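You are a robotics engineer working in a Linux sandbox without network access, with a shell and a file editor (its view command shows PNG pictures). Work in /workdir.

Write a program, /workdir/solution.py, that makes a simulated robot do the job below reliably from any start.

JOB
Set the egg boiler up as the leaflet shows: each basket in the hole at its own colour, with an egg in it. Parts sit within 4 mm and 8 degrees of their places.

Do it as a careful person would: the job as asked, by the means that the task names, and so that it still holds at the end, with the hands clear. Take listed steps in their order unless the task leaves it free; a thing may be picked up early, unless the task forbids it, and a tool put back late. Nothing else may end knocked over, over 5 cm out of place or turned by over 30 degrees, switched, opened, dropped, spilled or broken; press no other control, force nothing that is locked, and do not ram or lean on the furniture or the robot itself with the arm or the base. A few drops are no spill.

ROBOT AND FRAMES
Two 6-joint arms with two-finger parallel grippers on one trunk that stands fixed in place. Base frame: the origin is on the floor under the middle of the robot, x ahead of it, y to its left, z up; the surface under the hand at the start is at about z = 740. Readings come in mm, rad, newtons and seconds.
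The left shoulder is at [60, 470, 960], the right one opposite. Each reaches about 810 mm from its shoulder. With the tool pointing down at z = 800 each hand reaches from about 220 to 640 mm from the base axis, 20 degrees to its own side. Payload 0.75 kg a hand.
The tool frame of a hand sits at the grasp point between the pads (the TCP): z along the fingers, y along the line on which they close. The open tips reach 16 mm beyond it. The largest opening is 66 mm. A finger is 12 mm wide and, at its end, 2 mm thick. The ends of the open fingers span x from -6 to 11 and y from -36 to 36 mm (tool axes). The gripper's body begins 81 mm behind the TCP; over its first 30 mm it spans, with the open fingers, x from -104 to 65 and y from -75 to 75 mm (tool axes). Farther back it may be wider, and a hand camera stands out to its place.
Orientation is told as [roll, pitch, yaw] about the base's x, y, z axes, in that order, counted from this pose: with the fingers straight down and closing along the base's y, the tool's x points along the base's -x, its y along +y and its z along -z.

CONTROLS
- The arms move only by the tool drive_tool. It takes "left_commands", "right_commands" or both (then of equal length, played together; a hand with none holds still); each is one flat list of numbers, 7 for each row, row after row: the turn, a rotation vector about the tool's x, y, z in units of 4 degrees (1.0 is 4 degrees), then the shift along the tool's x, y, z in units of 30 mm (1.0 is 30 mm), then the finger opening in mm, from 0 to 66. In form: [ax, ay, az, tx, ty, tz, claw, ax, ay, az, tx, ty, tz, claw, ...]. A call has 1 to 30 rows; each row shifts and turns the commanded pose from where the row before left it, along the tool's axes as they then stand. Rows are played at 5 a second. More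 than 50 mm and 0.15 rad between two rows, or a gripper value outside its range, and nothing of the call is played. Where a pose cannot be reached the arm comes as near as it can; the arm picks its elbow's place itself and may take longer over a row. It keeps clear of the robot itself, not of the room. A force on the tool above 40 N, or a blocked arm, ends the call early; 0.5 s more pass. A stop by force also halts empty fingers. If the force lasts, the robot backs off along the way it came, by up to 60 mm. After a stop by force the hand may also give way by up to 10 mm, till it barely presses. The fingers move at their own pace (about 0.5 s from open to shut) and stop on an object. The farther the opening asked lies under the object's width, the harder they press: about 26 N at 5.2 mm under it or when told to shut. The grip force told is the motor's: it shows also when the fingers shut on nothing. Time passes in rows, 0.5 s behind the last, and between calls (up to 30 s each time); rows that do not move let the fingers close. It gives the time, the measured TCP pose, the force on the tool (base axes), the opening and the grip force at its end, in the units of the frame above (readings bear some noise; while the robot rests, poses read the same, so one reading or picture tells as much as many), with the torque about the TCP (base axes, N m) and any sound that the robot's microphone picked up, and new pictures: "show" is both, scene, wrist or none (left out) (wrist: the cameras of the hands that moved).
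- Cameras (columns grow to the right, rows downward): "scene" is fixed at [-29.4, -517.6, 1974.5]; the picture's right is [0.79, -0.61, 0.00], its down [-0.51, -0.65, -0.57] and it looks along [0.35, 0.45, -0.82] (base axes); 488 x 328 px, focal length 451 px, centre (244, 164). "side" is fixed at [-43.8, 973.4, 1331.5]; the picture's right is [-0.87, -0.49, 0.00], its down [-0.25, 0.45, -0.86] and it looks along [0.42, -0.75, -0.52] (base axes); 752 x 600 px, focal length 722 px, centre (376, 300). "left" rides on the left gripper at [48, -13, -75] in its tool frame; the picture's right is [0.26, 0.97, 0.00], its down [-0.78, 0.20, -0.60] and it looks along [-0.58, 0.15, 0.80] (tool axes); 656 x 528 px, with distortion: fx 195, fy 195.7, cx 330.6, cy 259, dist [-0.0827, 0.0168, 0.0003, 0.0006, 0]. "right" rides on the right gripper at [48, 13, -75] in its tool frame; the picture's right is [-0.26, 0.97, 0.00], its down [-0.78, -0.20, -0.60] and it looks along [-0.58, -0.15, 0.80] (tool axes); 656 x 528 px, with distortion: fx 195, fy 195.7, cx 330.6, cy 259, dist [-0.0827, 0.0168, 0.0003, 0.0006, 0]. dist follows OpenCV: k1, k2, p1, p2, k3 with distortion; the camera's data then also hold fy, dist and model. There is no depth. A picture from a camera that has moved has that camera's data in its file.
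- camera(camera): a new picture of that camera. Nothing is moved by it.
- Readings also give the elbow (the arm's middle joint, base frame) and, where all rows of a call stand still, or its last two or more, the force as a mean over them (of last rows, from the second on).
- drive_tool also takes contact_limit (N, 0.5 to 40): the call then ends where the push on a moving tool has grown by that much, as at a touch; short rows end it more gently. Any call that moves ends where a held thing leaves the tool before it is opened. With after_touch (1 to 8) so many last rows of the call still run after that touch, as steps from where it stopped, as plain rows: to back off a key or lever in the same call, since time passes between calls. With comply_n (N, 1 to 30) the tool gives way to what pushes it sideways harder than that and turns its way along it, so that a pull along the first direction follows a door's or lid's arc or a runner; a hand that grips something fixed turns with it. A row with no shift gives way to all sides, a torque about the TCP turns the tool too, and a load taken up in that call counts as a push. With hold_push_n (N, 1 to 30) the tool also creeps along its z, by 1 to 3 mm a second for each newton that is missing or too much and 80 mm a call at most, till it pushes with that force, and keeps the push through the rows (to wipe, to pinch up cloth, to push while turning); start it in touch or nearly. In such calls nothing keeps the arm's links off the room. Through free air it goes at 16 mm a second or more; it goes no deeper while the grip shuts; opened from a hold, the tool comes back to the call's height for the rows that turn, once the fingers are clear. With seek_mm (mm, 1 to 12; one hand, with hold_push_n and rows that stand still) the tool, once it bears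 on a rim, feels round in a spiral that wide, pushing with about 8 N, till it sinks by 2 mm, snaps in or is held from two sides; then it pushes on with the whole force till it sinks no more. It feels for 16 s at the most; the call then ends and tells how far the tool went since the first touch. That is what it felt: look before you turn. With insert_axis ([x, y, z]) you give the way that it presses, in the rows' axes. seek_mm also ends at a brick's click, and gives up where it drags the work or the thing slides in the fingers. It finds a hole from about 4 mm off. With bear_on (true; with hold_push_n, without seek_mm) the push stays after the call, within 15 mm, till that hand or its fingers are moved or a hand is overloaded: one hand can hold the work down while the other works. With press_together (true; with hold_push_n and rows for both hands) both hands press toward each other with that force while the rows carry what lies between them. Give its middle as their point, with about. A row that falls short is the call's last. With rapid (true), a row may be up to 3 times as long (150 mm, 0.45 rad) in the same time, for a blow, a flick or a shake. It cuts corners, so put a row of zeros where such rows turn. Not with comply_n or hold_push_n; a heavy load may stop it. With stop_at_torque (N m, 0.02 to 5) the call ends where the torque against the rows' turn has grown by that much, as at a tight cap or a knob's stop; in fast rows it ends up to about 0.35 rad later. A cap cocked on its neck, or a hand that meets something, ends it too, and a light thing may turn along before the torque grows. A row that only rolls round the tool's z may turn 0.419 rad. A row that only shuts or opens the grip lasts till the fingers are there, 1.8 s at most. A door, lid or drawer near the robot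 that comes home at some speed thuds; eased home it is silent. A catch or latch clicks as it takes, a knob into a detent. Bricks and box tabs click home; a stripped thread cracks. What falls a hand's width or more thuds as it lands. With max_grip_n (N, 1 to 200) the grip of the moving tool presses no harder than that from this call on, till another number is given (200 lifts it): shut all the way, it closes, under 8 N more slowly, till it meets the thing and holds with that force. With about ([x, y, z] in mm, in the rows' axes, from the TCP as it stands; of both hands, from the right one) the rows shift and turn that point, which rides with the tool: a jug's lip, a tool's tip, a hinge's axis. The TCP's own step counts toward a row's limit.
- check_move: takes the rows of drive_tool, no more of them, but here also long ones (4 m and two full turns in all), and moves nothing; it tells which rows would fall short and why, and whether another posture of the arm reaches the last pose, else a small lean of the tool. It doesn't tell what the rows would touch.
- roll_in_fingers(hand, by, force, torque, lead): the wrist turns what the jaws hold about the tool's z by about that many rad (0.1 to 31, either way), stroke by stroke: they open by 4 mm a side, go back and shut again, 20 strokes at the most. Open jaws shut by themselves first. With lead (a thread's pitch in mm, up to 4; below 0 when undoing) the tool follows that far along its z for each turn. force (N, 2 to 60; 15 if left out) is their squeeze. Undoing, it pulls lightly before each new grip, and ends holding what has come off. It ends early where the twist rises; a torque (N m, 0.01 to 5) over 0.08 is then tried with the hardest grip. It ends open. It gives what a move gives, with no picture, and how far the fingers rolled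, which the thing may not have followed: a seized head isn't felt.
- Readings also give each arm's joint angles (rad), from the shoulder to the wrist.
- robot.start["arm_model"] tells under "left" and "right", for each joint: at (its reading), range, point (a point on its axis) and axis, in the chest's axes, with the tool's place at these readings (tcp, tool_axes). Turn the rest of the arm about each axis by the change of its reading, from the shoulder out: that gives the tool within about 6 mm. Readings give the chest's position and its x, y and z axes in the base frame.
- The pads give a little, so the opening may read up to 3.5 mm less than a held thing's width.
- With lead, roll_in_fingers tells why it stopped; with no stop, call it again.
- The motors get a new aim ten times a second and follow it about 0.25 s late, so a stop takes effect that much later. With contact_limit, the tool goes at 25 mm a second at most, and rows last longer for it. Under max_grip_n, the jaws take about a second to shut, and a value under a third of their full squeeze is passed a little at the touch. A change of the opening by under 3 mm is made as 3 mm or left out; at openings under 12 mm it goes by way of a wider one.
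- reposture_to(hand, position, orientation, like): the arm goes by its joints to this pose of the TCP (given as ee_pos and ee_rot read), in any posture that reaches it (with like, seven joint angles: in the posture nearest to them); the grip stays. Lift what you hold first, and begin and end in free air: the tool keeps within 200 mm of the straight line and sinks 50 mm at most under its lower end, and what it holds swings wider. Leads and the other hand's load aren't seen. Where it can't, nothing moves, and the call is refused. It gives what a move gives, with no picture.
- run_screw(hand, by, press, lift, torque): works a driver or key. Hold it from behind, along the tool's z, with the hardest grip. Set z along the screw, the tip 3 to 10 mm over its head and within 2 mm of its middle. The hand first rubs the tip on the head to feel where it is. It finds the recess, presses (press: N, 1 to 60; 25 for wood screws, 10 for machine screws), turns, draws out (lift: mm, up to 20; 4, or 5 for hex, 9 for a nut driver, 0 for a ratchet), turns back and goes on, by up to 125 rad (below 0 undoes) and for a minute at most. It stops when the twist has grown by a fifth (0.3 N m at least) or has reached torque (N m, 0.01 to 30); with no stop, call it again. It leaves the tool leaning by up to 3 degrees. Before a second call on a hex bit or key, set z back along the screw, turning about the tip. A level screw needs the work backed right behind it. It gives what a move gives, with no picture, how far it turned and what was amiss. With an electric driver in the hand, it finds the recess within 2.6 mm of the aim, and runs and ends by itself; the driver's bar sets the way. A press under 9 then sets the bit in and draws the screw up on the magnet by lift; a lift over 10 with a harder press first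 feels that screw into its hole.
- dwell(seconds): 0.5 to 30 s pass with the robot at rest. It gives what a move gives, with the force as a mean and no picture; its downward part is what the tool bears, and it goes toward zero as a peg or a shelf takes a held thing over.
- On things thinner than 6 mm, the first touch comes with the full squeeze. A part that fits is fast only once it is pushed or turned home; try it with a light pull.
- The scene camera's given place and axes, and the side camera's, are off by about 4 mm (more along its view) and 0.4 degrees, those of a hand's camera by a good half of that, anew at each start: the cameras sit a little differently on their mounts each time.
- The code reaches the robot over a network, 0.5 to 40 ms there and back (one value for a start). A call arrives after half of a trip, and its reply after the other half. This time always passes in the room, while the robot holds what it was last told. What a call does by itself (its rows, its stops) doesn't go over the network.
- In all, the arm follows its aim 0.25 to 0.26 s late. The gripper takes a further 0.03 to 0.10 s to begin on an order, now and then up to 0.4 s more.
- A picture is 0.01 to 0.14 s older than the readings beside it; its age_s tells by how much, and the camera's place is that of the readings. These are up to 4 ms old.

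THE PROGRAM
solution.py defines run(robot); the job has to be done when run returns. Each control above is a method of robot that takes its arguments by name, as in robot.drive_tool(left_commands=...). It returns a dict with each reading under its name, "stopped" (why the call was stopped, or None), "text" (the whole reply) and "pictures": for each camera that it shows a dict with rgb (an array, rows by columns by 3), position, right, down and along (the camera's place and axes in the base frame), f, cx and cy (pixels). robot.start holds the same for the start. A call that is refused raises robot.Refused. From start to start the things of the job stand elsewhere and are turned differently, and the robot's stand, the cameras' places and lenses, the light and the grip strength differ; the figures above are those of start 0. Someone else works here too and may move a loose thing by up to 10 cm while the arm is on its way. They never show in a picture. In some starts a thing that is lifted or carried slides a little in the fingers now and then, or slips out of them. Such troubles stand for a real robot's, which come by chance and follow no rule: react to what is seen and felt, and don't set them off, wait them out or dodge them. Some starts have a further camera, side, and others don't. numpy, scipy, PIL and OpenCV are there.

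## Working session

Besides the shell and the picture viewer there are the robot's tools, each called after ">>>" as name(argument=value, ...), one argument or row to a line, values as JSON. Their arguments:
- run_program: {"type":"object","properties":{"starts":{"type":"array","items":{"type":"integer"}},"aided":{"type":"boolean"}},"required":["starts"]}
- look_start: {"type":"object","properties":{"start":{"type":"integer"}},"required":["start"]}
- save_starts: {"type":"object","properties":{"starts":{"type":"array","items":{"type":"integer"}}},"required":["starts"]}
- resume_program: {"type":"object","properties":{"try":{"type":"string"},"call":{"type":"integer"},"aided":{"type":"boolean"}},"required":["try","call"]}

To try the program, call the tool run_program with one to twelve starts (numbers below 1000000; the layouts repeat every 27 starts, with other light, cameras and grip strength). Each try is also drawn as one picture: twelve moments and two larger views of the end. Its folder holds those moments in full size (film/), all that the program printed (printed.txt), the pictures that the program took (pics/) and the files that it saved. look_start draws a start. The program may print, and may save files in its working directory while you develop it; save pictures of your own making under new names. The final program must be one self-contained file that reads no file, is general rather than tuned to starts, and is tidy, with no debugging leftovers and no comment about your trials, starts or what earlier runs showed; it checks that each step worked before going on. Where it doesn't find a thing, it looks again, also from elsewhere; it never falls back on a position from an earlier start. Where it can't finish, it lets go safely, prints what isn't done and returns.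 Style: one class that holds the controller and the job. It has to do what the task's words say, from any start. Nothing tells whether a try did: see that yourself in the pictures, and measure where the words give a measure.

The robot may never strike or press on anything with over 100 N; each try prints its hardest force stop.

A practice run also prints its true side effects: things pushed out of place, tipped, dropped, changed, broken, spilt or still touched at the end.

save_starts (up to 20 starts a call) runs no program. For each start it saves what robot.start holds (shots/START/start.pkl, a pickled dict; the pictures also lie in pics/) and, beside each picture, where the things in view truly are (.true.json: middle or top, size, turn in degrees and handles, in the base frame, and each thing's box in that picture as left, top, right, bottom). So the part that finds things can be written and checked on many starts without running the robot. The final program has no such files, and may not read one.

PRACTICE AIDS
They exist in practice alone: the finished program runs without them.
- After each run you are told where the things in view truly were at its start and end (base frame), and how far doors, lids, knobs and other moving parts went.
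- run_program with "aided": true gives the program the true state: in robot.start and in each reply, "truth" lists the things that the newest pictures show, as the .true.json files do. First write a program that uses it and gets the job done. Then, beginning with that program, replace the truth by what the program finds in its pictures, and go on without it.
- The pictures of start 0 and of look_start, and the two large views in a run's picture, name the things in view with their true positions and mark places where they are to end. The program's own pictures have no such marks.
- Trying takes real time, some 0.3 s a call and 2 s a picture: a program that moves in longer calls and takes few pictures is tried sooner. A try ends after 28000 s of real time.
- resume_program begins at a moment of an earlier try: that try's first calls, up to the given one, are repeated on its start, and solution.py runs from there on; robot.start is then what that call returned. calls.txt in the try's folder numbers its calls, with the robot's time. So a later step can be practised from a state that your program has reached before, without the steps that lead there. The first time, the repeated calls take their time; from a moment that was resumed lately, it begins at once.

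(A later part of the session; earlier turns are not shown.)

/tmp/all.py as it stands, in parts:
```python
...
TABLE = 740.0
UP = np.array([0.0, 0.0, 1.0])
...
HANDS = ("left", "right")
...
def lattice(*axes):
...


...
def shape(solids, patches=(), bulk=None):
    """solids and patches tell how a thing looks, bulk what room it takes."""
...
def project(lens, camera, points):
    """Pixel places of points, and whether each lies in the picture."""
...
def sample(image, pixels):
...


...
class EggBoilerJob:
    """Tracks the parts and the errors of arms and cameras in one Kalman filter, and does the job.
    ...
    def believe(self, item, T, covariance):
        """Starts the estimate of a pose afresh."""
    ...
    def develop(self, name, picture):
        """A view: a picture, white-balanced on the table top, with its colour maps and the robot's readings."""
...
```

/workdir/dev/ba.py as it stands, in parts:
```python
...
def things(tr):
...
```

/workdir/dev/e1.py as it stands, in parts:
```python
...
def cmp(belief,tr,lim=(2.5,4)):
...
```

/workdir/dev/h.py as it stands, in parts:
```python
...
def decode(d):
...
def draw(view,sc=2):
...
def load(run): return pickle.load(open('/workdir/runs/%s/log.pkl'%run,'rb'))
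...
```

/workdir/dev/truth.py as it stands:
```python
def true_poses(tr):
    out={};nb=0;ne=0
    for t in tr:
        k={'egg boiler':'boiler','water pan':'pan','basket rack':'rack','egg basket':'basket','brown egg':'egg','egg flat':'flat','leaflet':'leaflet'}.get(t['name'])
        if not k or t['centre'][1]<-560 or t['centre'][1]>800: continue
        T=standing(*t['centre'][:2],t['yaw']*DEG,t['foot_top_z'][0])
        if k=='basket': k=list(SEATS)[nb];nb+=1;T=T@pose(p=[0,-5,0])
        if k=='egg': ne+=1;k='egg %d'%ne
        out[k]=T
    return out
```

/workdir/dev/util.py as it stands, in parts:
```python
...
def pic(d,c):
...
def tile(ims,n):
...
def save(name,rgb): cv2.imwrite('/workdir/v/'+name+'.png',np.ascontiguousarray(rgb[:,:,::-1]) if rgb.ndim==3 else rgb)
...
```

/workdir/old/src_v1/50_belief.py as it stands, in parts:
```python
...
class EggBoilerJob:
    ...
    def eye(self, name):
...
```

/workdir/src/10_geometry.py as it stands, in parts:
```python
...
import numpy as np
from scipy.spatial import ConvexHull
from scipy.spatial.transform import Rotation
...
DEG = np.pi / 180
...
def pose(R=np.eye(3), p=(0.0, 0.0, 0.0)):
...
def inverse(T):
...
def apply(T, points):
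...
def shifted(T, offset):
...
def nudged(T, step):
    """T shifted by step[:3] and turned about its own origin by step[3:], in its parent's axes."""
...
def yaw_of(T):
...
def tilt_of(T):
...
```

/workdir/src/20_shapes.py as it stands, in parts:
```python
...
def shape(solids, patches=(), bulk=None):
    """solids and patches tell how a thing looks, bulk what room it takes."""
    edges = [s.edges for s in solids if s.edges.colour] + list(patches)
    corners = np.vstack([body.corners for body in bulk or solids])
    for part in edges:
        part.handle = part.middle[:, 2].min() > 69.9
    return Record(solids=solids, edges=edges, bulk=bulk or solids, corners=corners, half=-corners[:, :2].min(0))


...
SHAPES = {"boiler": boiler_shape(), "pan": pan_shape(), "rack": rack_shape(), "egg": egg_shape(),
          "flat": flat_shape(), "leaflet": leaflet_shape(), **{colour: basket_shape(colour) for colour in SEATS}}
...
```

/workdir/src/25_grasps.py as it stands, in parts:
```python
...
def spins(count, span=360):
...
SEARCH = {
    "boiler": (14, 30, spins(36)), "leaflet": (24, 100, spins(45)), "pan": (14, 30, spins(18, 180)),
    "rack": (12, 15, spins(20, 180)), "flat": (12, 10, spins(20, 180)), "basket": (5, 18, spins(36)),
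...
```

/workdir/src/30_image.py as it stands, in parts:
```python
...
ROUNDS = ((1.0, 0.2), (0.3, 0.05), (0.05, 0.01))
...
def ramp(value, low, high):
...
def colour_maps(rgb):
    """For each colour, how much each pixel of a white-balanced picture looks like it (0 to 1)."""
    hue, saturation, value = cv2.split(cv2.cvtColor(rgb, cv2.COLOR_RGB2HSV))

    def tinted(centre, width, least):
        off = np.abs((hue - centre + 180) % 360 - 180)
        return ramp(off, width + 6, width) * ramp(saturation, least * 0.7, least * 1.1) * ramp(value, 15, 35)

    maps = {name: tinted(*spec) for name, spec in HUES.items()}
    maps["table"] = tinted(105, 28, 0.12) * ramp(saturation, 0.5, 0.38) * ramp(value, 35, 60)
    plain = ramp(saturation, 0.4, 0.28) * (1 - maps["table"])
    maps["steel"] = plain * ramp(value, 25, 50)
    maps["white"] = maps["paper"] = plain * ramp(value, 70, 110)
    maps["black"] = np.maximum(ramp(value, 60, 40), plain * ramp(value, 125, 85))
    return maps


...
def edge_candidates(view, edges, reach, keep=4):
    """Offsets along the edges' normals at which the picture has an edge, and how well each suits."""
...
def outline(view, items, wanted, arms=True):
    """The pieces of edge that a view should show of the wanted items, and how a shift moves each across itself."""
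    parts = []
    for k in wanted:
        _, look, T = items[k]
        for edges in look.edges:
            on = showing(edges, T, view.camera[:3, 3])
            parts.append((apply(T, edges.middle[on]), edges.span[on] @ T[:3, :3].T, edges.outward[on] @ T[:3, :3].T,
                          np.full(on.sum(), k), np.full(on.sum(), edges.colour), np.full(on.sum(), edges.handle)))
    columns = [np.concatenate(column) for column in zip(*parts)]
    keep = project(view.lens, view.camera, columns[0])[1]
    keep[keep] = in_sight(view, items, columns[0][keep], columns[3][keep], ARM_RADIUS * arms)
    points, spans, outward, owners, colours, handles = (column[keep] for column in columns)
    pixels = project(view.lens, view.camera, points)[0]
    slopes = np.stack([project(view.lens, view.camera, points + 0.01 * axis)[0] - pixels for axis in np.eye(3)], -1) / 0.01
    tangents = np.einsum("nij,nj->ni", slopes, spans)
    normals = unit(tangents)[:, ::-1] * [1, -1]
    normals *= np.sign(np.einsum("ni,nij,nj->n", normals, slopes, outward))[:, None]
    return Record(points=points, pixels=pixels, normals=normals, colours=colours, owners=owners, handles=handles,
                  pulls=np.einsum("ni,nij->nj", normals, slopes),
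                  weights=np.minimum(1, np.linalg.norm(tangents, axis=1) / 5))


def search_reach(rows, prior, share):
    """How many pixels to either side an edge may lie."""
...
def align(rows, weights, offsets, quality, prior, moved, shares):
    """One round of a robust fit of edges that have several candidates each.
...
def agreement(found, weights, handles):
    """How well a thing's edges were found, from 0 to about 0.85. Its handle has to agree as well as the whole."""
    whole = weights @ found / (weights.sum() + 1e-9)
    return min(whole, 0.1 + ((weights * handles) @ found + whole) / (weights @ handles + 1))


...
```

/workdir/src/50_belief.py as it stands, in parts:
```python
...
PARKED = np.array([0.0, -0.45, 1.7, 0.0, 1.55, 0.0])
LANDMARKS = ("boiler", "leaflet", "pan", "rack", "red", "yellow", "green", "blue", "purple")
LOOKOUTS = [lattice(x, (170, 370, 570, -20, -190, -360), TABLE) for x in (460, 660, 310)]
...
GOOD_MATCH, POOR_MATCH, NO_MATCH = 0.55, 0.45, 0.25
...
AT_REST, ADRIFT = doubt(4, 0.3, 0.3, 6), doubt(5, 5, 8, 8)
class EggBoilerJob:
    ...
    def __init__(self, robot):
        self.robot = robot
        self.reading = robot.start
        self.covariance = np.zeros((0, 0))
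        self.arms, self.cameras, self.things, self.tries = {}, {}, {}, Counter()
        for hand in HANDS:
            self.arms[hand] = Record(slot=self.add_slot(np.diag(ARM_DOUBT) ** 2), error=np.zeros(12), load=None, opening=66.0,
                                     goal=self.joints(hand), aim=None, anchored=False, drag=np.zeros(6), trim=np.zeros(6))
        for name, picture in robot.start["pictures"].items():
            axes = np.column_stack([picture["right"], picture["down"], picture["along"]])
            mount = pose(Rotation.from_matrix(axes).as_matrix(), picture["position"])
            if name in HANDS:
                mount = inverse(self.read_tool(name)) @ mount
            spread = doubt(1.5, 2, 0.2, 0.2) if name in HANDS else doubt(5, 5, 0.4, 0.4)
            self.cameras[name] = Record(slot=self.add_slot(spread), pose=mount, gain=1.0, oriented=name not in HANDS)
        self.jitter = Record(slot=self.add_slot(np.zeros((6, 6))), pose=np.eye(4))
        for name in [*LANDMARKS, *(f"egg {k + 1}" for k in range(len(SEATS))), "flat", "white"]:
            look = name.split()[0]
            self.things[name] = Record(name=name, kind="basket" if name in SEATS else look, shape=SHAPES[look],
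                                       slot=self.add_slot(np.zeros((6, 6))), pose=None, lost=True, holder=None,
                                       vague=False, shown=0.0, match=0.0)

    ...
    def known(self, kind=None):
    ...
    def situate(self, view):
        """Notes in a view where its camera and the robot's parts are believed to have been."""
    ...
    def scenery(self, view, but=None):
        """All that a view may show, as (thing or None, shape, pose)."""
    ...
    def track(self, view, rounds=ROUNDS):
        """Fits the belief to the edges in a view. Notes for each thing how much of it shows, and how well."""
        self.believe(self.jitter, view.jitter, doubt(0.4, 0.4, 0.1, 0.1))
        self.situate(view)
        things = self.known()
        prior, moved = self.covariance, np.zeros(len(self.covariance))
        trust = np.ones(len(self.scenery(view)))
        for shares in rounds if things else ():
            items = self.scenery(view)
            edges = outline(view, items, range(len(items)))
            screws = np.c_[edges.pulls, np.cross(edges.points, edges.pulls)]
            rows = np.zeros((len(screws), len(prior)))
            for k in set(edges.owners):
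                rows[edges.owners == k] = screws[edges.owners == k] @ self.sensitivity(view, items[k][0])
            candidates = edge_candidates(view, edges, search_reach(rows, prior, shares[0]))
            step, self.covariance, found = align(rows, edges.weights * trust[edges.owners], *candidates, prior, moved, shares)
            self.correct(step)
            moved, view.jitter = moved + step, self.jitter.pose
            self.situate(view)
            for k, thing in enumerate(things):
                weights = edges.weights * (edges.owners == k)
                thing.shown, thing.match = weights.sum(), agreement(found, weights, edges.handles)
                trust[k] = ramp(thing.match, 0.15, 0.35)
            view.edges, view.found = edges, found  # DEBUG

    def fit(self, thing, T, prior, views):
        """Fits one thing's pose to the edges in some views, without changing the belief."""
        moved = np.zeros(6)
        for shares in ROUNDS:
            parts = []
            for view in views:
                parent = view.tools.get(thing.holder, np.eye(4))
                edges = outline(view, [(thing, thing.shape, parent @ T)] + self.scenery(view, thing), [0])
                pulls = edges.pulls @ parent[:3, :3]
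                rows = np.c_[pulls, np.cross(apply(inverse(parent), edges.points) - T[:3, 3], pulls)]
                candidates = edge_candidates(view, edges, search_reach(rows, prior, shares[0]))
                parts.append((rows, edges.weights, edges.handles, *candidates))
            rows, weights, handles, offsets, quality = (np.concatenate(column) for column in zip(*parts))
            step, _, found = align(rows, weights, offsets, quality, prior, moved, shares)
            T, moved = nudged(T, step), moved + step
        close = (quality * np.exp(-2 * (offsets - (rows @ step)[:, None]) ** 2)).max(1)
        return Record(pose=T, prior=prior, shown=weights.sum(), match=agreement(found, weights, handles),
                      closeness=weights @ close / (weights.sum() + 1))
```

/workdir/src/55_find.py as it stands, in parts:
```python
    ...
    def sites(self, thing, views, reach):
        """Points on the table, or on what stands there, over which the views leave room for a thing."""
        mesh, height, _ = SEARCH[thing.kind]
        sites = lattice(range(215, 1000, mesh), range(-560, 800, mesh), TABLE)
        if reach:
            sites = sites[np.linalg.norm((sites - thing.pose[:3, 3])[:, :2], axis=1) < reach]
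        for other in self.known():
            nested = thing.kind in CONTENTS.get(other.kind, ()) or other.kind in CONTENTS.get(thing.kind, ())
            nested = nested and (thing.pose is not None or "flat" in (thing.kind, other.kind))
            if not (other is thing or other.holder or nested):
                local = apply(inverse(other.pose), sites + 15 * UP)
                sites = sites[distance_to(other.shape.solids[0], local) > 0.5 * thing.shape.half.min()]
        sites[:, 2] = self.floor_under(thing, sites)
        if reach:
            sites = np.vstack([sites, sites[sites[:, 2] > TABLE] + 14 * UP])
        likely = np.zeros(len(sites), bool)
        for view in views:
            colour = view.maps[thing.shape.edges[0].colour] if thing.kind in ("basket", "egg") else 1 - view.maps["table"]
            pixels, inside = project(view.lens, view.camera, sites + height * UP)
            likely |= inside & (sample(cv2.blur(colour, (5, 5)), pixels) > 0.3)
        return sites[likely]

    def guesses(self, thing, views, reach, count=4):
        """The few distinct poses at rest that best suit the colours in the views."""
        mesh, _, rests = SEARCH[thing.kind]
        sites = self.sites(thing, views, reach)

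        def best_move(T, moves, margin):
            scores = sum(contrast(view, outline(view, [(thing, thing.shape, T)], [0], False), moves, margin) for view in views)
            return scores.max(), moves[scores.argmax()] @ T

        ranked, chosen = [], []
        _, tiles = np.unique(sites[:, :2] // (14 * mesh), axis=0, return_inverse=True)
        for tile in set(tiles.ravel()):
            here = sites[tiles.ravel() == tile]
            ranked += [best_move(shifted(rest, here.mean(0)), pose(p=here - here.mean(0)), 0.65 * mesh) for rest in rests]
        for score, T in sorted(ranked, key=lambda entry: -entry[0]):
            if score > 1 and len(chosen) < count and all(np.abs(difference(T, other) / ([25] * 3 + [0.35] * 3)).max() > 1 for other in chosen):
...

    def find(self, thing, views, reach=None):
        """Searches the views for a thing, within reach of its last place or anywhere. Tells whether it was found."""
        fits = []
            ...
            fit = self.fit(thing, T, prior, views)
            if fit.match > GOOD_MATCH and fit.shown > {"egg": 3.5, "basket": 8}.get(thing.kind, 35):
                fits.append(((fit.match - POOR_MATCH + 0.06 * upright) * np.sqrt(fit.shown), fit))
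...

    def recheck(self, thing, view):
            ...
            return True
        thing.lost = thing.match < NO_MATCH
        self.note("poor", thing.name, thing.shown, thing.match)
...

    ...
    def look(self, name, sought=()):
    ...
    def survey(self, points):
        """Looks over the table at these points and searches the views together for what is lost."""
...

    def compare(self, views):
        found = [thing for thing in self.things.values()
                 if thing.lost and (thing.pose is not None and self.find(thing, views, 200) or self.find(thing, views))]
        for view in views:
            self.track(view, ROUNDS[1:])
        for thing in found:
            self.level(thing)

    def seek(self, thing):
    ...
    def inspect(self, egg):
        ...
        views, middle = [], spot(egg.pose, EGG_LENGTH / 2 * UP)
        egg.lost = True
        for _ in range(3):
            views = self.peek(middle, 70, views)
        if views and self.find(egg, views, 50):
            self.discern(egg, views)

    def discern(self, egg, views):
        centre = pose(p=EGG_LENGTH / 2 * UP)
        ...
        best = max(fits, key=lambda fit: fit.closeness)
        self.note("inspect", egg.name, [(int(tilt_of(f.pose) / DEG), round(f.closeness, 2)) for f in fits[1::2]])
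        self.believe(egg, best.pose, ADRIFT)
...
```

View /workdir/v/show.png

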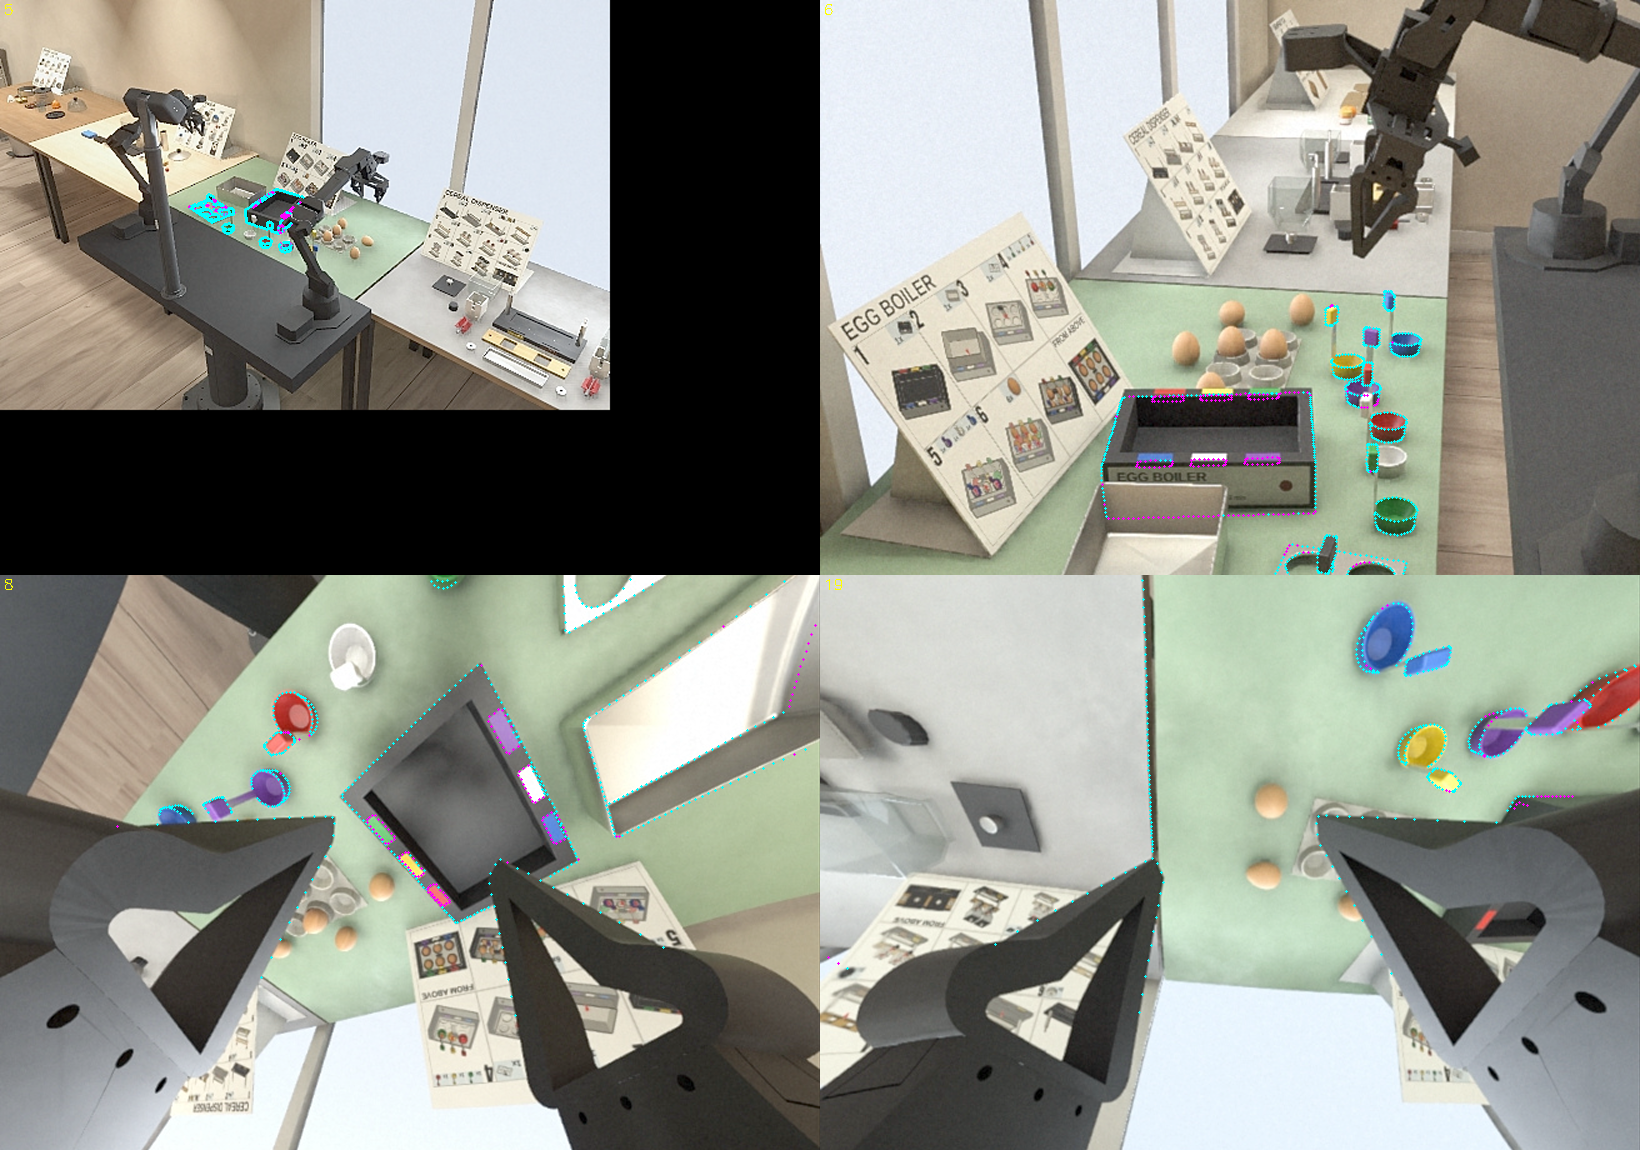

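```bash
cd /workdir/dev && python3 - <<'E'
from h import *
seen=set()
for d in sorted(glob.glob('/workdir/runs/00[68]_*')):
    f,l=load(os.path.basename(d))
    for r in [f]+[e['reply'] for e in l if 'reply' in e]:
        for x in r.get('truth',[]):
            if x['name']=='leaflet' and -400<x['centre'][1]<800: seen.add((d[-7:],str(x['centre']),str(x['size']),x['yaw'],x['tilt']))
for s in sorted(seen): print(s)
E
grep -H "found leaflet" ../runs/008_*/notes.txt | cut -c12-; python3 show.py 008_start35 5,6,15,17 1.25
```

```text
('_start0', '[823.0, 124.0, 873.0]', '[420.0, 193.0, 265.0]', -93.0, 0)
('start14', '[757.0, 249.0, 873.0]', '[420.0, 193.0, 265.0]', -84.0, 0)
('start30', '[781.0, 96.0, 873.0]', '[420.0, 193.0, 265.0]', -94.0, 0)
('start31', '[816.0, 17.0, 873.0]', '[420.0, 193.0, 265.0]', -95.0, 0)
('start32', '[707.0, 212.0, 873.0]', '[420.0, 193.0, 265.0]', -93.0, 0)
('start33', '[817.0, 187.0, 873.0]', '[420.0, 193.0, 265.0]', -96.0, 0)
('start35', '[794.0, 280.0, 873.0]', '[420.0, 193.0, 265.0]', -87.0, 0)
('start36', '[790.0, 69.0, 873.0]', '[420.0, 193.0, 265.0]', -88.0, 0)
('start38', '[746.0, 225.0, 873.0]', '[420.0, 193.0, 265.0]', -99.0, 0)
('start42', '[834.0, 95.0, 873.0]', '[420.0, 193.0, 265.0]', -90.0, 0)
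('start43', '[823.0, 234.0, 873.0]', '[420.0, 193.0, 265.0]', -95.0, 0)
('start45', '[816.0, 287.0, 873.0]', '[420.0, 193.0, 265.0]', -93.0, 0)
('start49', '[797.0, 136.0, 873.0]', '[420.0, 193.0, 265.0]', -83.0, 0)
('start50', '[760.0, 194.0, 873.0]', '[420.0, 193.0, 265.0]', -93.0, 0)
_start30/notes.txt:[5 9] found leaflet [787.7 102.7 740. ] -92.72 0.34 92.06 0.70
_start31/notes.txt:[5 8] found leaflet [809.1  22.  740.2] -94.71 0.90 90.30 0.75
_start32/notes.txt:[5 9] found leaflet [702.  173.8 740.1] -89.46 0.21 91.62 0.58
_start33/notes.txt:[19 56] found leaflet [ 407.  -569.5  740. ] 179.75 0.11 42.92 0.83
_start35/notes.txt:[5 8] found leaflet [794.9 288.  740. ] -87.03 0.19 57.83 0.71
_start35/notes.txt:[19 58] found leaflet [ 506.3 -468.3  740.3] -179.82 0.51 81.17 0.61
_start36/notes.txt:[5 8] found leaflet [809.4  81.  740. ] -86.09 0.11 45.46 0.67
_start36/notes.txt:[19 54] found leaflet [798.6  68.  741.1] -87.83 0.69 534.49 0.57
_start38/notes.txt:[5 8] found leaflet [ 386.6 -518.   740. ] 176.59 0.13 59.71 0.66
_start42/notes.txt:[5 9] found leaflet [842.1  99.  740. ] -89.62 0.14 59.86 0.72
_start43/notes.txt:[15 47] found leaflet [284.4 -23.6 740. ] -83.23 0.39 57.71 0.57
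_start43/notes.txt:[17 51] found leaflet [201.3  30.4 740. ] -50.49 0.06 41.98 0.63
_start45/notes.txt:[5 8] found leaflet [820.7 282.8 740. ] -93.12 0.47 88.64 0.67
_start49/notes.txt:[5 8] found leaflet [804.5 130.1 740.1] -82.64 0.42 96.45 0.73
_start50/notes.txt:[5 8] found leaflet [768.5 240.9 740. ] -95.49 0.55 77.24 0.68
```

View /workdir/v/show.png

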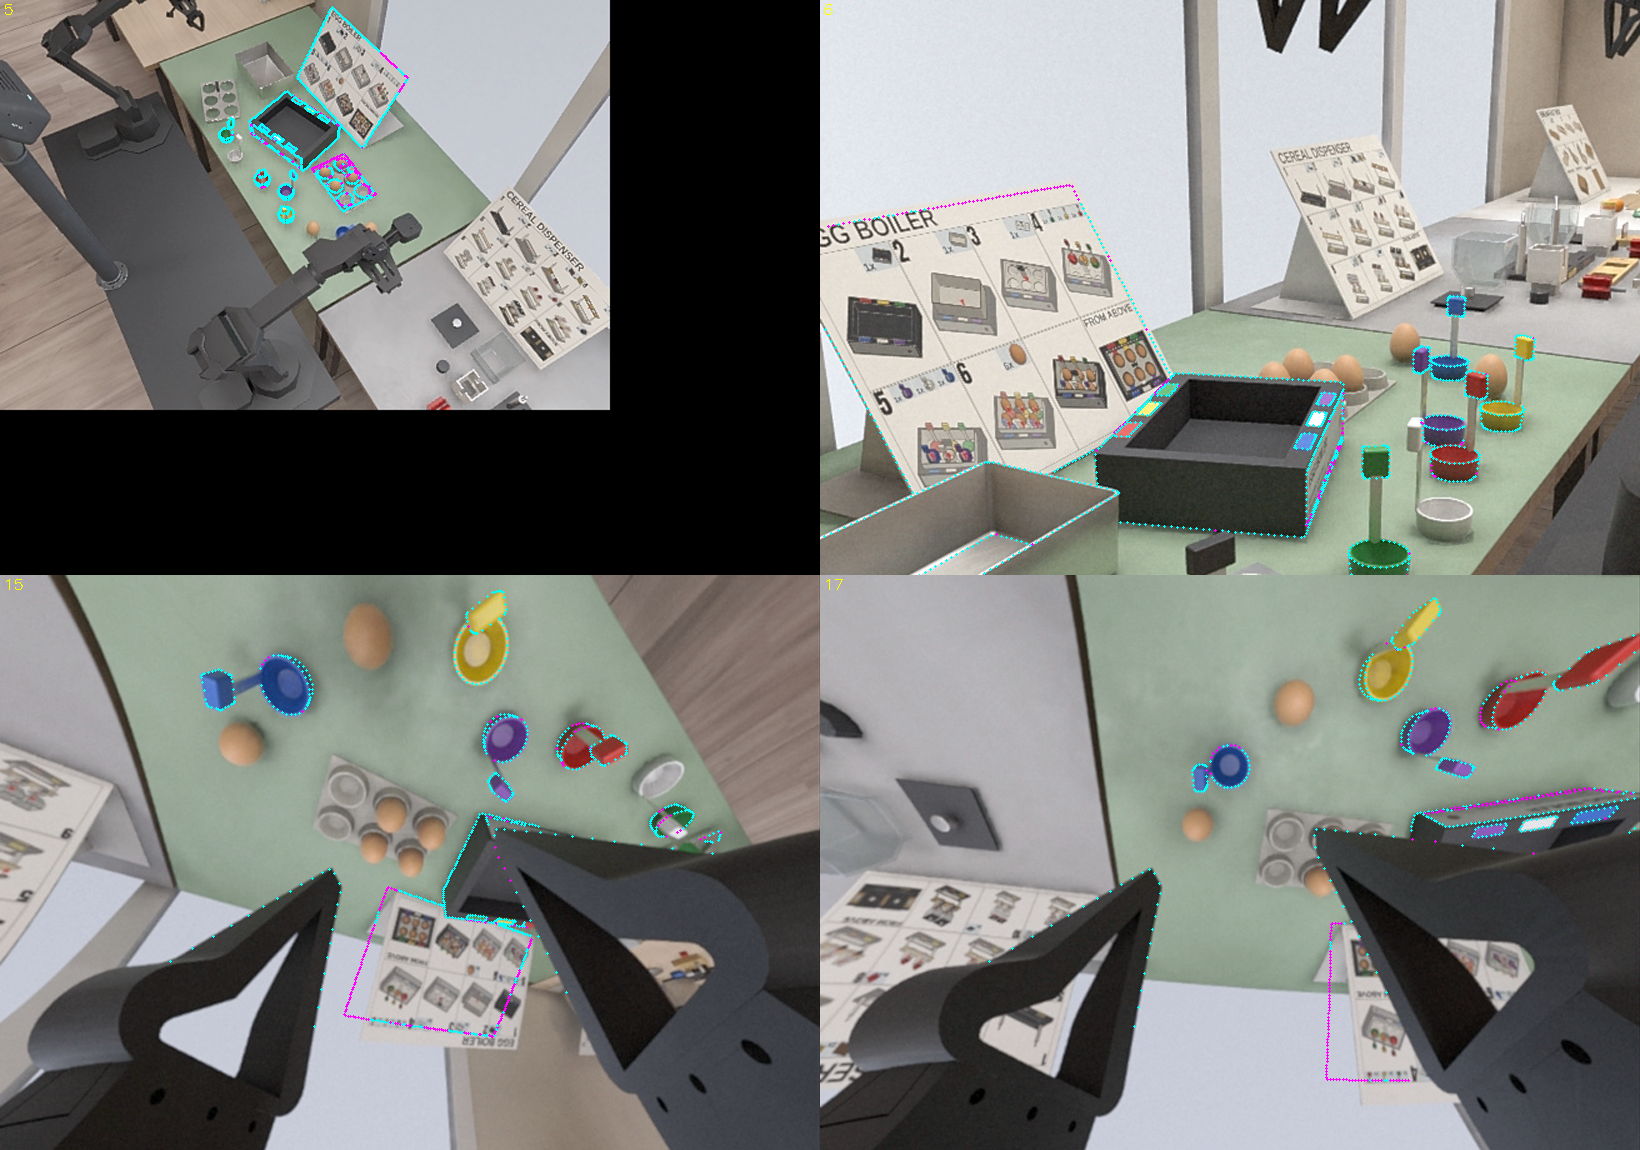

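```bash
cd /workdir && python3 - <<'E'
s=open('src/20_shapes.py').read()
s=s.replace('''    for part in edges:
        part.handle = part.middle[:, 2].min() > 69.9
''','''    for part in edges:
        part.telling = part.colour != "steel" and part.middle[:, 2].min() > 68
''')
open('src/20_shapes.py','w').write(s)
s=open('src/30_image.py').read()
s=s.replace("edges.handle)","edges.telling)").replace("handles","telling").replace("Its handle has to agree as well as the whole.","Its handle or marks have to agree as well.")
s=s.replace('''    maps["white"] = maps["paper"] = plain * ramp(value, 70, 110)
''','''    maps["white"] = plain * ramp(value, 70, 110)
    maps["paper"] = maps["white"] * ramp(rgb[..., 0] - rgb[..., 2], 0, 10) * ramp(saturation, 0.26, 0.2)
''')
open('src/30_image.py','w').write(s)
s=open('src/25_grasps.py').read()
s=s.replace('"leaflet": (24, 100, spins(45))','"leaflet": (24, 100, spins(45)[29:40])')
open('src/25_grasps.py','w').write(s)

s=open('src/50_belief.py').read()
s=s.replace("handles","telling")
a=s.index("    def fit(")
s=s[:a]+'''    def fit(self, thing, T, prior, views):
        """Fits one thing's pose to the edges in some views, which may disagree a little. The belief stays as it is."""
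        joint = block_diag(prior, np.eye(3 * len(views)) * (len(views) > 1) * 0.7)
        moved = np.zeros(len(joint))
        for shares in ROUNDS:
            parts = []
            for view, own, offset in zip(views, np.eye(len(views)), moved[6:].reshape(-1, 3)):
                parent = view.tools.get(thing.holder, np.eye(4))
                edges = outline(view, [(thing, thing.shape, parent @ shifted(T, offset))] + self.scenery(view, thing), [0])
                pulls = edges.pulls @ parent[:3, :3]
                rows = np.c_[pulls, np.cross(apply(inverse(parent), edges.points) - T[:3, 3], pulls), np.kron(own, pulls)]
                candidates = edge_candidates(view, edges, search_reach(rows, joint, shares[0]))
                parts.append((rows, edges.weights, edges.telling, *candidates))
            rows, weights, telling, offsets, quality = (np.concatenate(column) for column in zip(*parts))
            step, _, found = align(rows, weights, offsets, quality, joint, moved, shares)
            T, moved = nudged(T, step[:6]), moved + step
        close = (quality * np.exp(-2 * (offsets - (rows @ step)[:, None]) ** 2)).max(1)
        return Record(pose=T, prior=prior, shown=weights.sum(), match=agreement(found, weights, telling),
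                      closeness=weights @ close / (weights.sum() + 1))

'''
s=s.replace('''LANDMARKS = ("boiler", "leaflet", "pan",''','''LANDMARKS = ("boiler", "pan",''').replace('"flat", "white"]:','"flat", "white", "leaflet"]:')
s=s.replace('''            edges = outline(view, items, range(len(items)))
''','''            edges = outline(view, items, [k for k, item in enumerate(items) if item[1] is not SHAPES["leaflet"]])
''')
open('src/50_belief.py','w').write(s)
s=open('src/10_geometry.py').read()
s=s.replace("from scipy.spatial import ConvexHull","from scipy.linalg import block_diag\nfrom scipy.spatial import ConvexHull")
open('src/10_geometry.py','w').write(s)

s=open('src/55_find.py').read()
s=s.replace("thing.lost = thing.match < NO_MATCH","thing.lost = thing.match < NO_MATCH and thing.shown > 14")
s=s.replace('''        egg.lost = True
        for _ in range(3):
            views = self.peek(middle, 70, views)
        if views and self.find(egg, views, 50):
            self.discern(egg, views)
''','''        for _ in range(3):
            views = self.peek(middle, 70, views)
        egg.lost = True
        if views and self.find(egg, views, 50):
            self.discern(egg, views)
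''')
s=s.replace('''    def compare(self, views):
''','''    def compare(self, views):
        for view in views:
            self.situate(view)
        for thing in self.known():
            if not thing.holder and thing.name in LANDMARKS:
                fit = self.fit(thing, thing.pose, AT_REST, views)
                thing.lost = fit.shown > 14 and fit.match < GOOD_MATCH
''')
s=s.replace("round(f.closeness, 2)","int(100 * f.closeness)")
s=s.replace('''            if fit.match > GOOD_MATCH and fit.shown >''','''            self.note("guess", thing.name, fit.pose[:3, 3], yaw_of(fit.pose) / DEG, tilt_of(fit.pose) / DEG, fit.shown, fit.match)
            if fit.match > GOOD_MATCH and fit.shown >''')
open('src/55_find.py','w').write(s)
E
cat > dev/r1.py <<'E'
from h import *
from e1 import cmp
class Replay:
    Refused=KeyError
    def __init__(s,run):
        s.first,s.L=load(run);s.start=decode(s.first);s.k=0
    def camera(s,camera):
        while s.L[s.k]['call']!='camera':
            s.job.reading=s.L[s.k]['reply'];s.k+=1
        s.k+=1;return decode(s.L[s.k-1]['reply'])
    def next_name(s): return next(e['args']['camera'] for e in s.L[s.k:] if e['call']=='camera')
class Job(EggBoilerJob):
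    def park(s,h): pass
    def peek(s,point,distance,earlier=(),sought=()): return [*earlier,s.look(s.robot.next_name(),sought)]
    def compare(s,views): s.views=views;super().compare(views)
    def note(s,*a):
        if a[0] in SHOW or a[0]+str(a[1]) in SHOW: super().note(s.robot.k,*a)
SHOW=sys.argv[3].split(',') if len(sys.argv)>3 else []
if __name__=='__main__':
  for k in sys.argv[2].split(','):
    r=Replay('%s_start%s'%(sys.argv[1],k));j=r.job=Job(r);t0=time.time();j.survey(LOOKOUTS[0])
    tr=[x for e in r.L[:r.k] if 'truth' in e['reply'] for x in e['reply']['truth']]
    lf=[x for x in tr if x['name']=='leaflet' and -400<x['centre'][1]<800];L=j.things['leaflet']
    print(k,'%.0fs'%(time.time()-t0),cmp({t.name:t.pose for t in j.known()},tr),'MISSING',[t.name for t in j.things.values() if t.lost],'leaf',lf and not L.lost and (L.pose[:2,3]-lf[0]['centre'][:2]).round(),'|',' '.join('%s%.0f'%(t.name[:2],100*j.fit(t,t.pose,AT_REST,j.views).match) for t in j.known()),flush=True)
    if 'v' in SHOW: save('r1',tile([cv2.resize(draw(v,2),(560,440),interpolation=cv2.INTER_AREA) for v in j.views],3))
E
cat > dev/par.sh <<'E'
#!/bin/sh
# par.sh script run listA listB [extra]
export OMP_NUM_THREADS=1 OPENBLAS_NUM_THREADS=1; cd /workdir/dev
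timeout 570 python3 $1 $2 $3 $5 > /tmp/a.txt 2>&1 & timeout 570 python3 $1 $2 $4 $5 > /tmp/b.txt 2>&1; wait; cat /tmp/a.txt /tmp/b.txt
E
chmod +x dev/par.sh; dev/par.sh r1.py 008 30,31,32,33,35,36 38,42,43,45,49,50
```

```text
30 194s gauge 2.5 med 1.6 rack(3,0|0) green(3,1|0) egg 6(3,24|63) MISSING [] leaf [] | bo68 pa75 ra83 re76 ye80 gr77 bl80 pu78 eg78 eg77 eg81 eg78 eg82 eg78 fl75 wh74 le80
31 180s gauge 3.3 med 1.3  MISSING [] leaf [-2.  4.] | bo72 pa76 ra81 re76 ye80 gr78 bl78 pu79 eg81 eg82 eg78 eg75 eg76 eg74 fl74 wh74 le78
38 211s gauge 1.3 med 0.9 egg 4(2,3|97) MISSING [] leaf [-1.  0.] | bo77 pa75 ra81 re77 ye81 gr73 bl78 pu76 eg83 eg82 eg74 eg78 eg76 eg80 fl76 wh73 le79
42 173s gauge 3.7 med 1.0 green(3,0|0) egg 6(1,1|97) MISSING [] leaf [3. 5.] | bo70 pa74 ra84 re75 ye81 gr78 bl82 pu79 eg79 eg79 eg77 eg76 eg84 eg81 fl77 wh74 le77
```

```bash
cd /workdir/dev && export OMP_NUM_THREADS=1 OPENBLAS_NUM_THREADS=1 && timeout 570 python3 -m cProfile -o /tmp/p.prof r1.py 008 33 && python3 -c "
import pstats;p=pstats.Stats('/tmp/p.prof');p.sort_stats('cumtime').print_stats(28)" | grep -E "all.py|method|numpy" | cut -c1-150
```

```text
33 208s gauge 1.3 med 1.1 egg 5(2,12|97) MISSING ['flat'] leaf [2. 0.] | bo77 pa76 ra83 re80 ye80 gr78 bl77 pu78 eg76 eg77 eg65 eg73 eg64 eg68 wh77 le75
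    383/1    0.008    0.000  211.203  211.203 {built-in method builtins.exec}
        1    0.000    0.000  208.158  208.158 /tmp/all.py:961(survey)
       23    0.015    0.001  203.675    8.855 /tmp/all.py:883(find)
       23    0.312    0.014  198.390    8.626 /tmp/all.py:862(guesses)
    19871    0.326    0.000  194.723    0.010 {built-in method builtins.sum}
    18204    0.126    0.000  193.917    0.011 /tmp/all.py:867(best_move)
   123768    1.193    0.000  193.357    0.002 /tmp/all.py:868(<genexpr>)
        1    0.001    0.001  186.591  186.591 /tmp/all.py:971(compare)
   107233   15.840    0.000  117.505    0.001 /tmp/all.py:485(outline)
   105566    9.494    0.000   80.873    0.001 /tmp/all.py:539(contrast)
   729861   48.265    0.000   55.637    0.000 /tmp/all.py:378(project)
   107233    8.087    0.000   47.420    0.000 /tmp/all.py:470(in_sight)
   281021   20.202    0.000   33.787    0.000 /tmp/all.py:420(hidden_by)
   200617    2.286    0.000   29.198    0.000 /tmp/all.py:391(sample)
        8    0.000    0.000   21.567    2.696 /tmp/all.py:941(look)
        8    0.003    0.000   21.544    2.693 /tmp/all.py:919(absorb)
   494110   12.586    0.000   13.909    0.000 /tmp/all.py:62(apply)
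  4264448   12.607    0.000   12.607    0.000 {method 'reduce' of 'numpy.ufunc' objects}
   298633    4.076    0.000    9.344    0.000 /tmp/all.py:445(showing)
      120    0.115    0.001    8.135    0.068 /tmp/all.py:806(fit)
   408192    2.044    0.000    6.319    0.000 /tmp/all.py:30(unit)
```

```bash
cd /workdir && python3 - <<'E'
s=open('src/55_find.py').read()
a=s.index("        likely = np.zeros(len(sites), bool)");b=s.index("    def guesses(")
s=s[:a]+'''        likely, empty = np.zeros((2, len(sites)))
        for view in views:
            colour = view.maps[thing.shape.edges[0].colour] if thing.kind in ("basket", "egg") else 1 - view.maps["table"]
            pixels, inside = project(view.lens, view.camera, sites + height * UP)
            likely += inside & (sample(cv2.blur(colour, (5, 5)), pixels) > 0.3)
            empty += inside & (sample(cv2.blur(view.maps["table"], (5, 5)), pixels) > 0.85)
        return sites[(likely > 0) & (empty < 0.4 * likely)]

'''+s[b:]
s=s.replace("sites = lattice(range(215, 1000, mesh), range(-560, 800, mesh), TABLE)","sites = lattice(range(225, 900, mesh), range(-530, 790, mesh), TABLE)")
open('src/55_find.py','w').write(s)
E
cd dev; export OMP_NUM_THREADS=1 OPENBLAS_NUM_THREADS=1; python3 r1.py 008 33 v,guessflat,found
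```

```text
[0 7] 5 found boiler [547.4 185.3 740. ] 7.10 0.08 38.92 0.55
[0 7] 5 found rack [371.6 460.  740. ] 83.02 0.03 42.07 0.64
[0 7] 5 found red [340.   66.1 740. ] -92.57 0.02 12.69 0.86
[0 7] 5 found green [317.9 284.8 740. ] -84.06 0.01 12.12 0.83
[0 7] 5 found purple [373.8 -18.1 740. ] -4.47 0.01 12.82 0.56
[0 7] 6 found boiler [545.2 178.5 740.2] -171.31 0.64 251.26 0.68
[0 7] 6 found yellow [ 403.1 -125.9  740. ] -116.65 0.03 24.53 0.81
[0 7] 6 found blue [ 319.2 -218.5  740. ] -70.86 0.10 32.43 0.83
[0 7] 6 found purple [371.  -36.4 740. ] 161.78 0.02 35.68 0.76
[0 34] 8 found pan [552.3 437.1 739.8] 95.06 0.44 116.65 0.75
[0 56] 19 found egg 1 [ 581.8 -140.4  743.9] 6.04 0.02 65.96 0.77
[0 56] 19 found egg 2 [ 494.1 -302.9  742.4] -5.74 0.04 95.20 0.65
[0 56] 19 found egg 3 [ 516.8 -139.8  744.8] -6.14 0.01 54.72 0.77
[0 56] 19 found egg 4 [ 615.4 -315.5  760.9] 96.18 88.68 79.05 0.63
[0 56] 19 found egg 5 [ 648.7 -119.6  740. ] 5.90 0.04 66.12 0.73
[0 56] 19 found egg 6 [580.8  17.1 740.8] 6.16 0.01 48.50 0.69
[0 56] 19 guess flat [255.3 122.2 740.2] 51.07 0.34 763.50 0.24
[0 56] 19 guess flat [254.8 123.4 740.3] -2.83 0.27 774.45 0.24
[0 56] 19 guess flat [249.9 138.6 740.3] 164.73 0.24 752.72 0.24
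[0 56] 19 guess flat [ 549.4 -140.3  739.9] 89.75 0.14 471.72 0.67
[0 56] 19 found flat [ 549.4 -140.3  739.9] 89.75 0.14 471.72 0.67
[0 56] 19 found white [322.6 153.2 740.2] -97.70 0.19 242.72 0.77
[0 56] 19 found leaflet [818.  187.6 741.6] -95.82 0.54 536.64 0.75
33 101s gauge 1.6 med 1.2 egg 4(2,11|97) MISSING [] leaf [1. 1.] | bo77 pa76 ra83 re80 ye80 gr78 bl77 pu78 eg78 eg65 eg78 eg64 eg73 eg69 fl67 wh77 le75
```

View /workdir/v/r1.png

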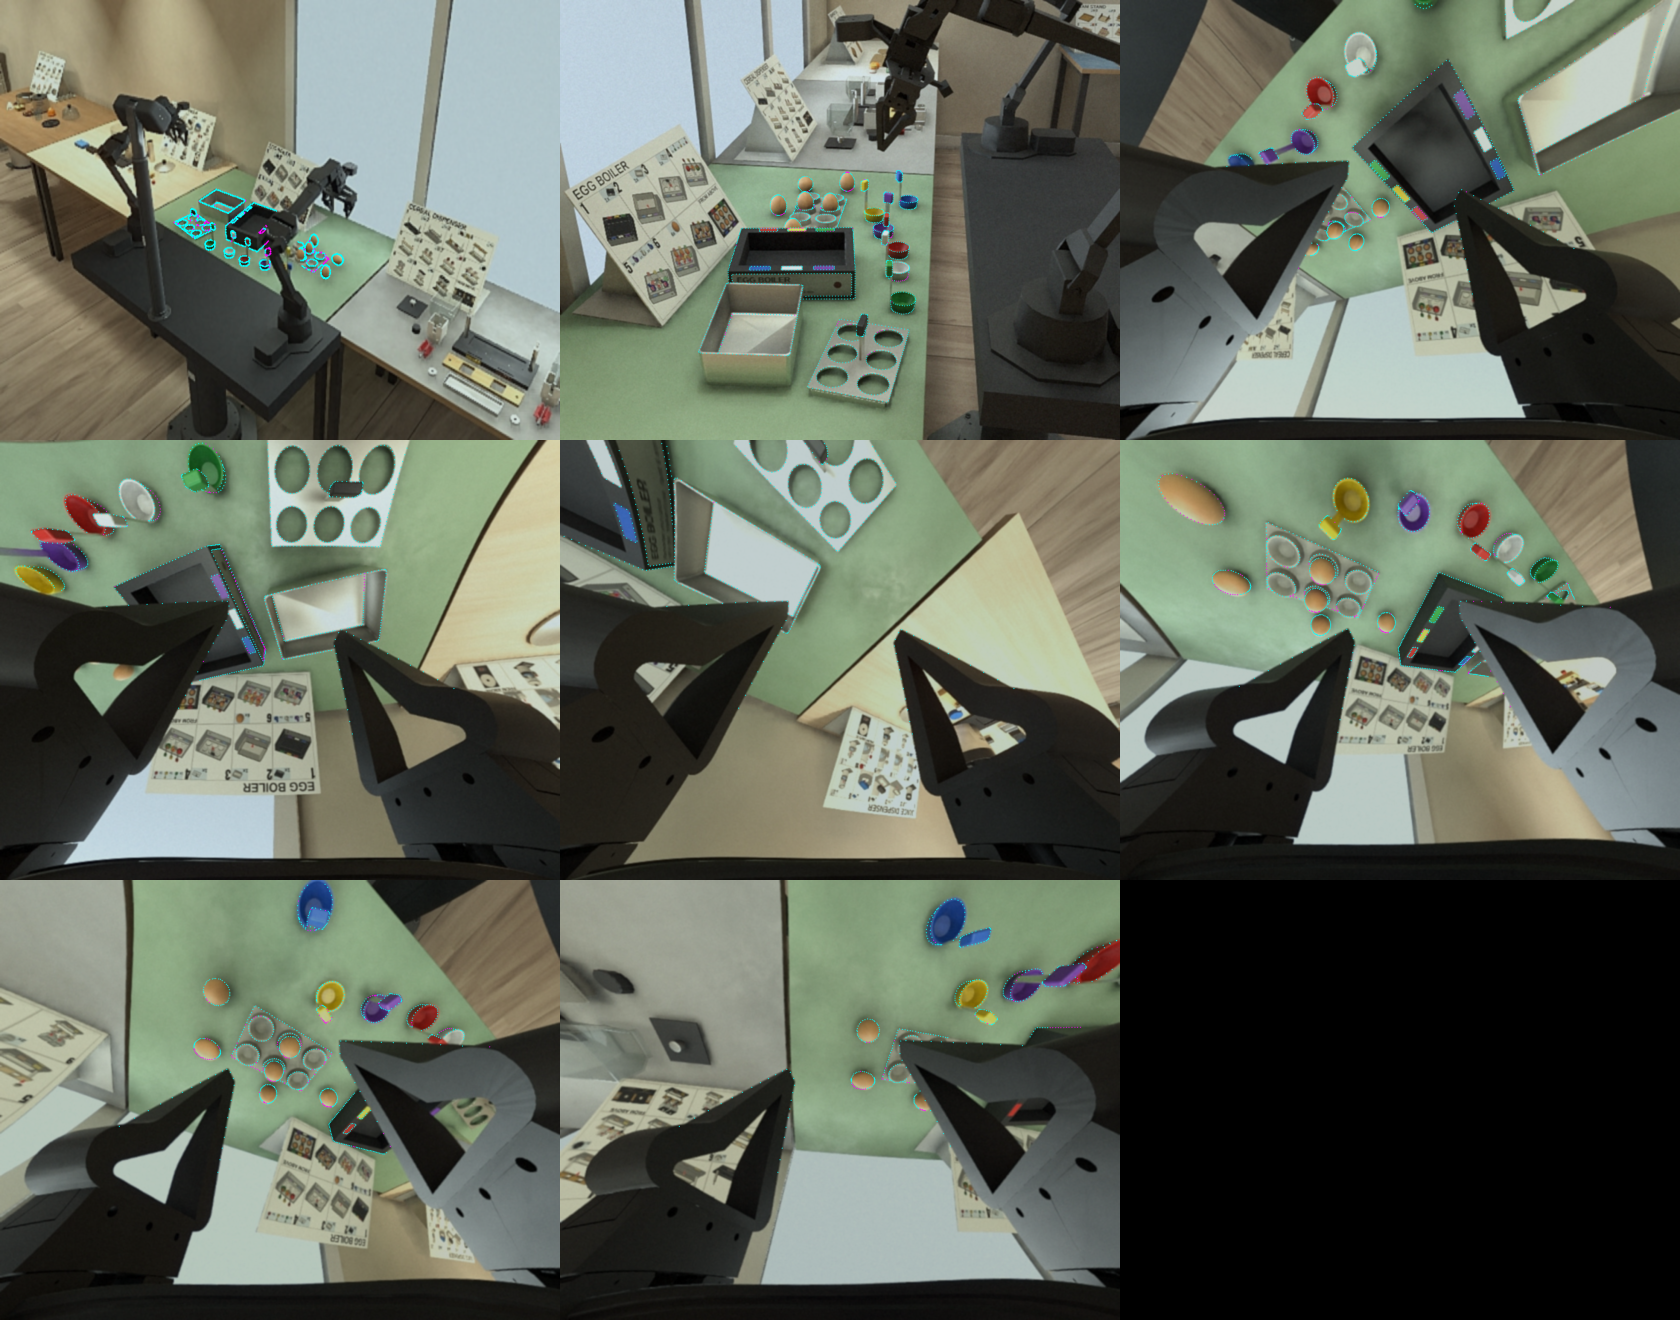

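```bash
cd /workdir/dev && cat > c1.py <<'E'
from h import *
for d in sorted(glob.glob('/workdir/runs/%s_*'%sys.argv[1])):
    f,L=load(os.path.basename(d));j=EggBoilerJob(Record(start=decode(f)));last=[e for e in L if 'belief' in e][-1];S={}
    for n,T in last['belief'].items(): j.believe(j.things[n],T,AT_REST)
    for h in HANDS: j.arms[h].error=last['before']['arms'][h]['error']
    for n,c in last['before']['cameras'].items(): j.cameras[n].pose=c['pose']
    for e in L:
        if e['call']!='camera': j.reading=e['reply'];continue
        n=e['args']['camera']
        if n not in HANDS: continue
        v=j.develop(n,pic(e['reply'],n));it=j.scenery(v);E=outline(v,it,range(len(it)));px=E.pixels-2*E.normals
        hsv=sample(cv2.cvtColor(v.tone**2-4,cv2.COLOR_RGB2HSV),px.round())
        for c in set(E.colours): S.setdefault(c,[]).append(np.c_[hsv,sample(v.maps[c],px)][E.colours==c])
    S={c:np.vstack(s) for c,s in S.items()};e=S['egg']
    print(d[-2:],' '.join('%s%.0f'%(c[:3],100*S[c][:,3].mean()) for c in sorted(S)),'egg h',np.percentile(e[:,0],[10,50,90]).round(),'s',np.percentile(e[:,1],[10,50,90]),'v',np.percentile(e[:,2],[10,50,90]).round(),j.cameras['right'].gain)
E
python3 c1.py 008
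```

```text
30 bla62 blu92 egg76 gre83 pap93 pur81 red85 ste96 whi81 yel82 egg h [32. 35. 45.] s [0.38 0.44 0.5 ] v [ 75. 141. 202.] [0.89 0.95 0.94]
31 bla60 blu95 egg73 gre90 pap85 pur92 red83 ste96 whi73 yel80 egg h [33. 36. 42.] s [0.38 0.45 0.5 ] v [ 94. 147. 200.] [0.9  0.99 1.01]
32 bla66 blu88 egg81 gre88 pap57 pur84 red80 ste91 whi82 yel90 egg h [32. 35. 41.] s [0.37 0.46 0.51] v [ 87. 149. 213.] [0.99 0.98 0.9 ]
33 bla66 blu75 egg56 gre57 pap67 pur72 red75 ste89 whi59 yel69 egg h [33. 38. 49.] s [0.3  0.42 0.49] v [ 89. 157. 202.] [0.83 0.86 0.83]
35 bla53 blu96 egg87 gre81 pap84 pur85 red86 ste98 whi67 yel91 egg h [31. 34. 39.] s [0.42 0.47 0.51] v [ 84. 141. 200.] [1.08 1.13 1.01]
36 bla54 blu98 egg83 gre87 pap91 pur89 red85 ste95 whi74 yel93 egg h [32. 35. 40.] s [0.38 0.45 0.5 ] v [ 94. 149. 210.] [0.88 0.93 0.89]
38 bla68 blu90 egg66 gre76 pap68 pur77 red78 ste96 whi80 yel72 egg h [33. 36. 47.] s [0.34 0.44 0.51] v [ 82. 144. 201.] [0.78 0.83 0.78]
42 bla57 blu98 egg73 gre84 pap95 pur99 red84 ste99 whi84 yel91 egg h [31. 34. 54.] s [0.27 0.46 0.51] v [ 87. 146. 203.] [1.07 1.09 1.  ]
43 bla64 blu95 egg80 gre86 pur87 red88 ste91 whi82 yel94 egg h [32. 35. 42.] s [0.38 0.46 0.51] v [ 87. 150. 213.] [0.98 0.96 0.91]
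45 bla64 blu83 egg76 gre72 pap62 pur83 red80 ste79 whi77 yel94 egg h [32. 35. 44.] s [0.39 0.46 0.52] v [ 77. 145. 205.] [0.99 1.09 1.05]
49 bla67 blu88 egg76 gre85 pap90 pur80 red83 ste95 whi78 yel93 egg h [31. 34. 48.] s [0.36 0.46 0.51] v [ 80. 146. 201.] [1.13 1.21 1.16]
50 bla64 blu91 egg80 gre76 pap93 pur82 red83 ste97 whi79 yel89 egg h [31. 34. 44.] s [0.39 0.46 0.51] v [ 82. 145. 210.] [0.98 1.08 1.05]
```

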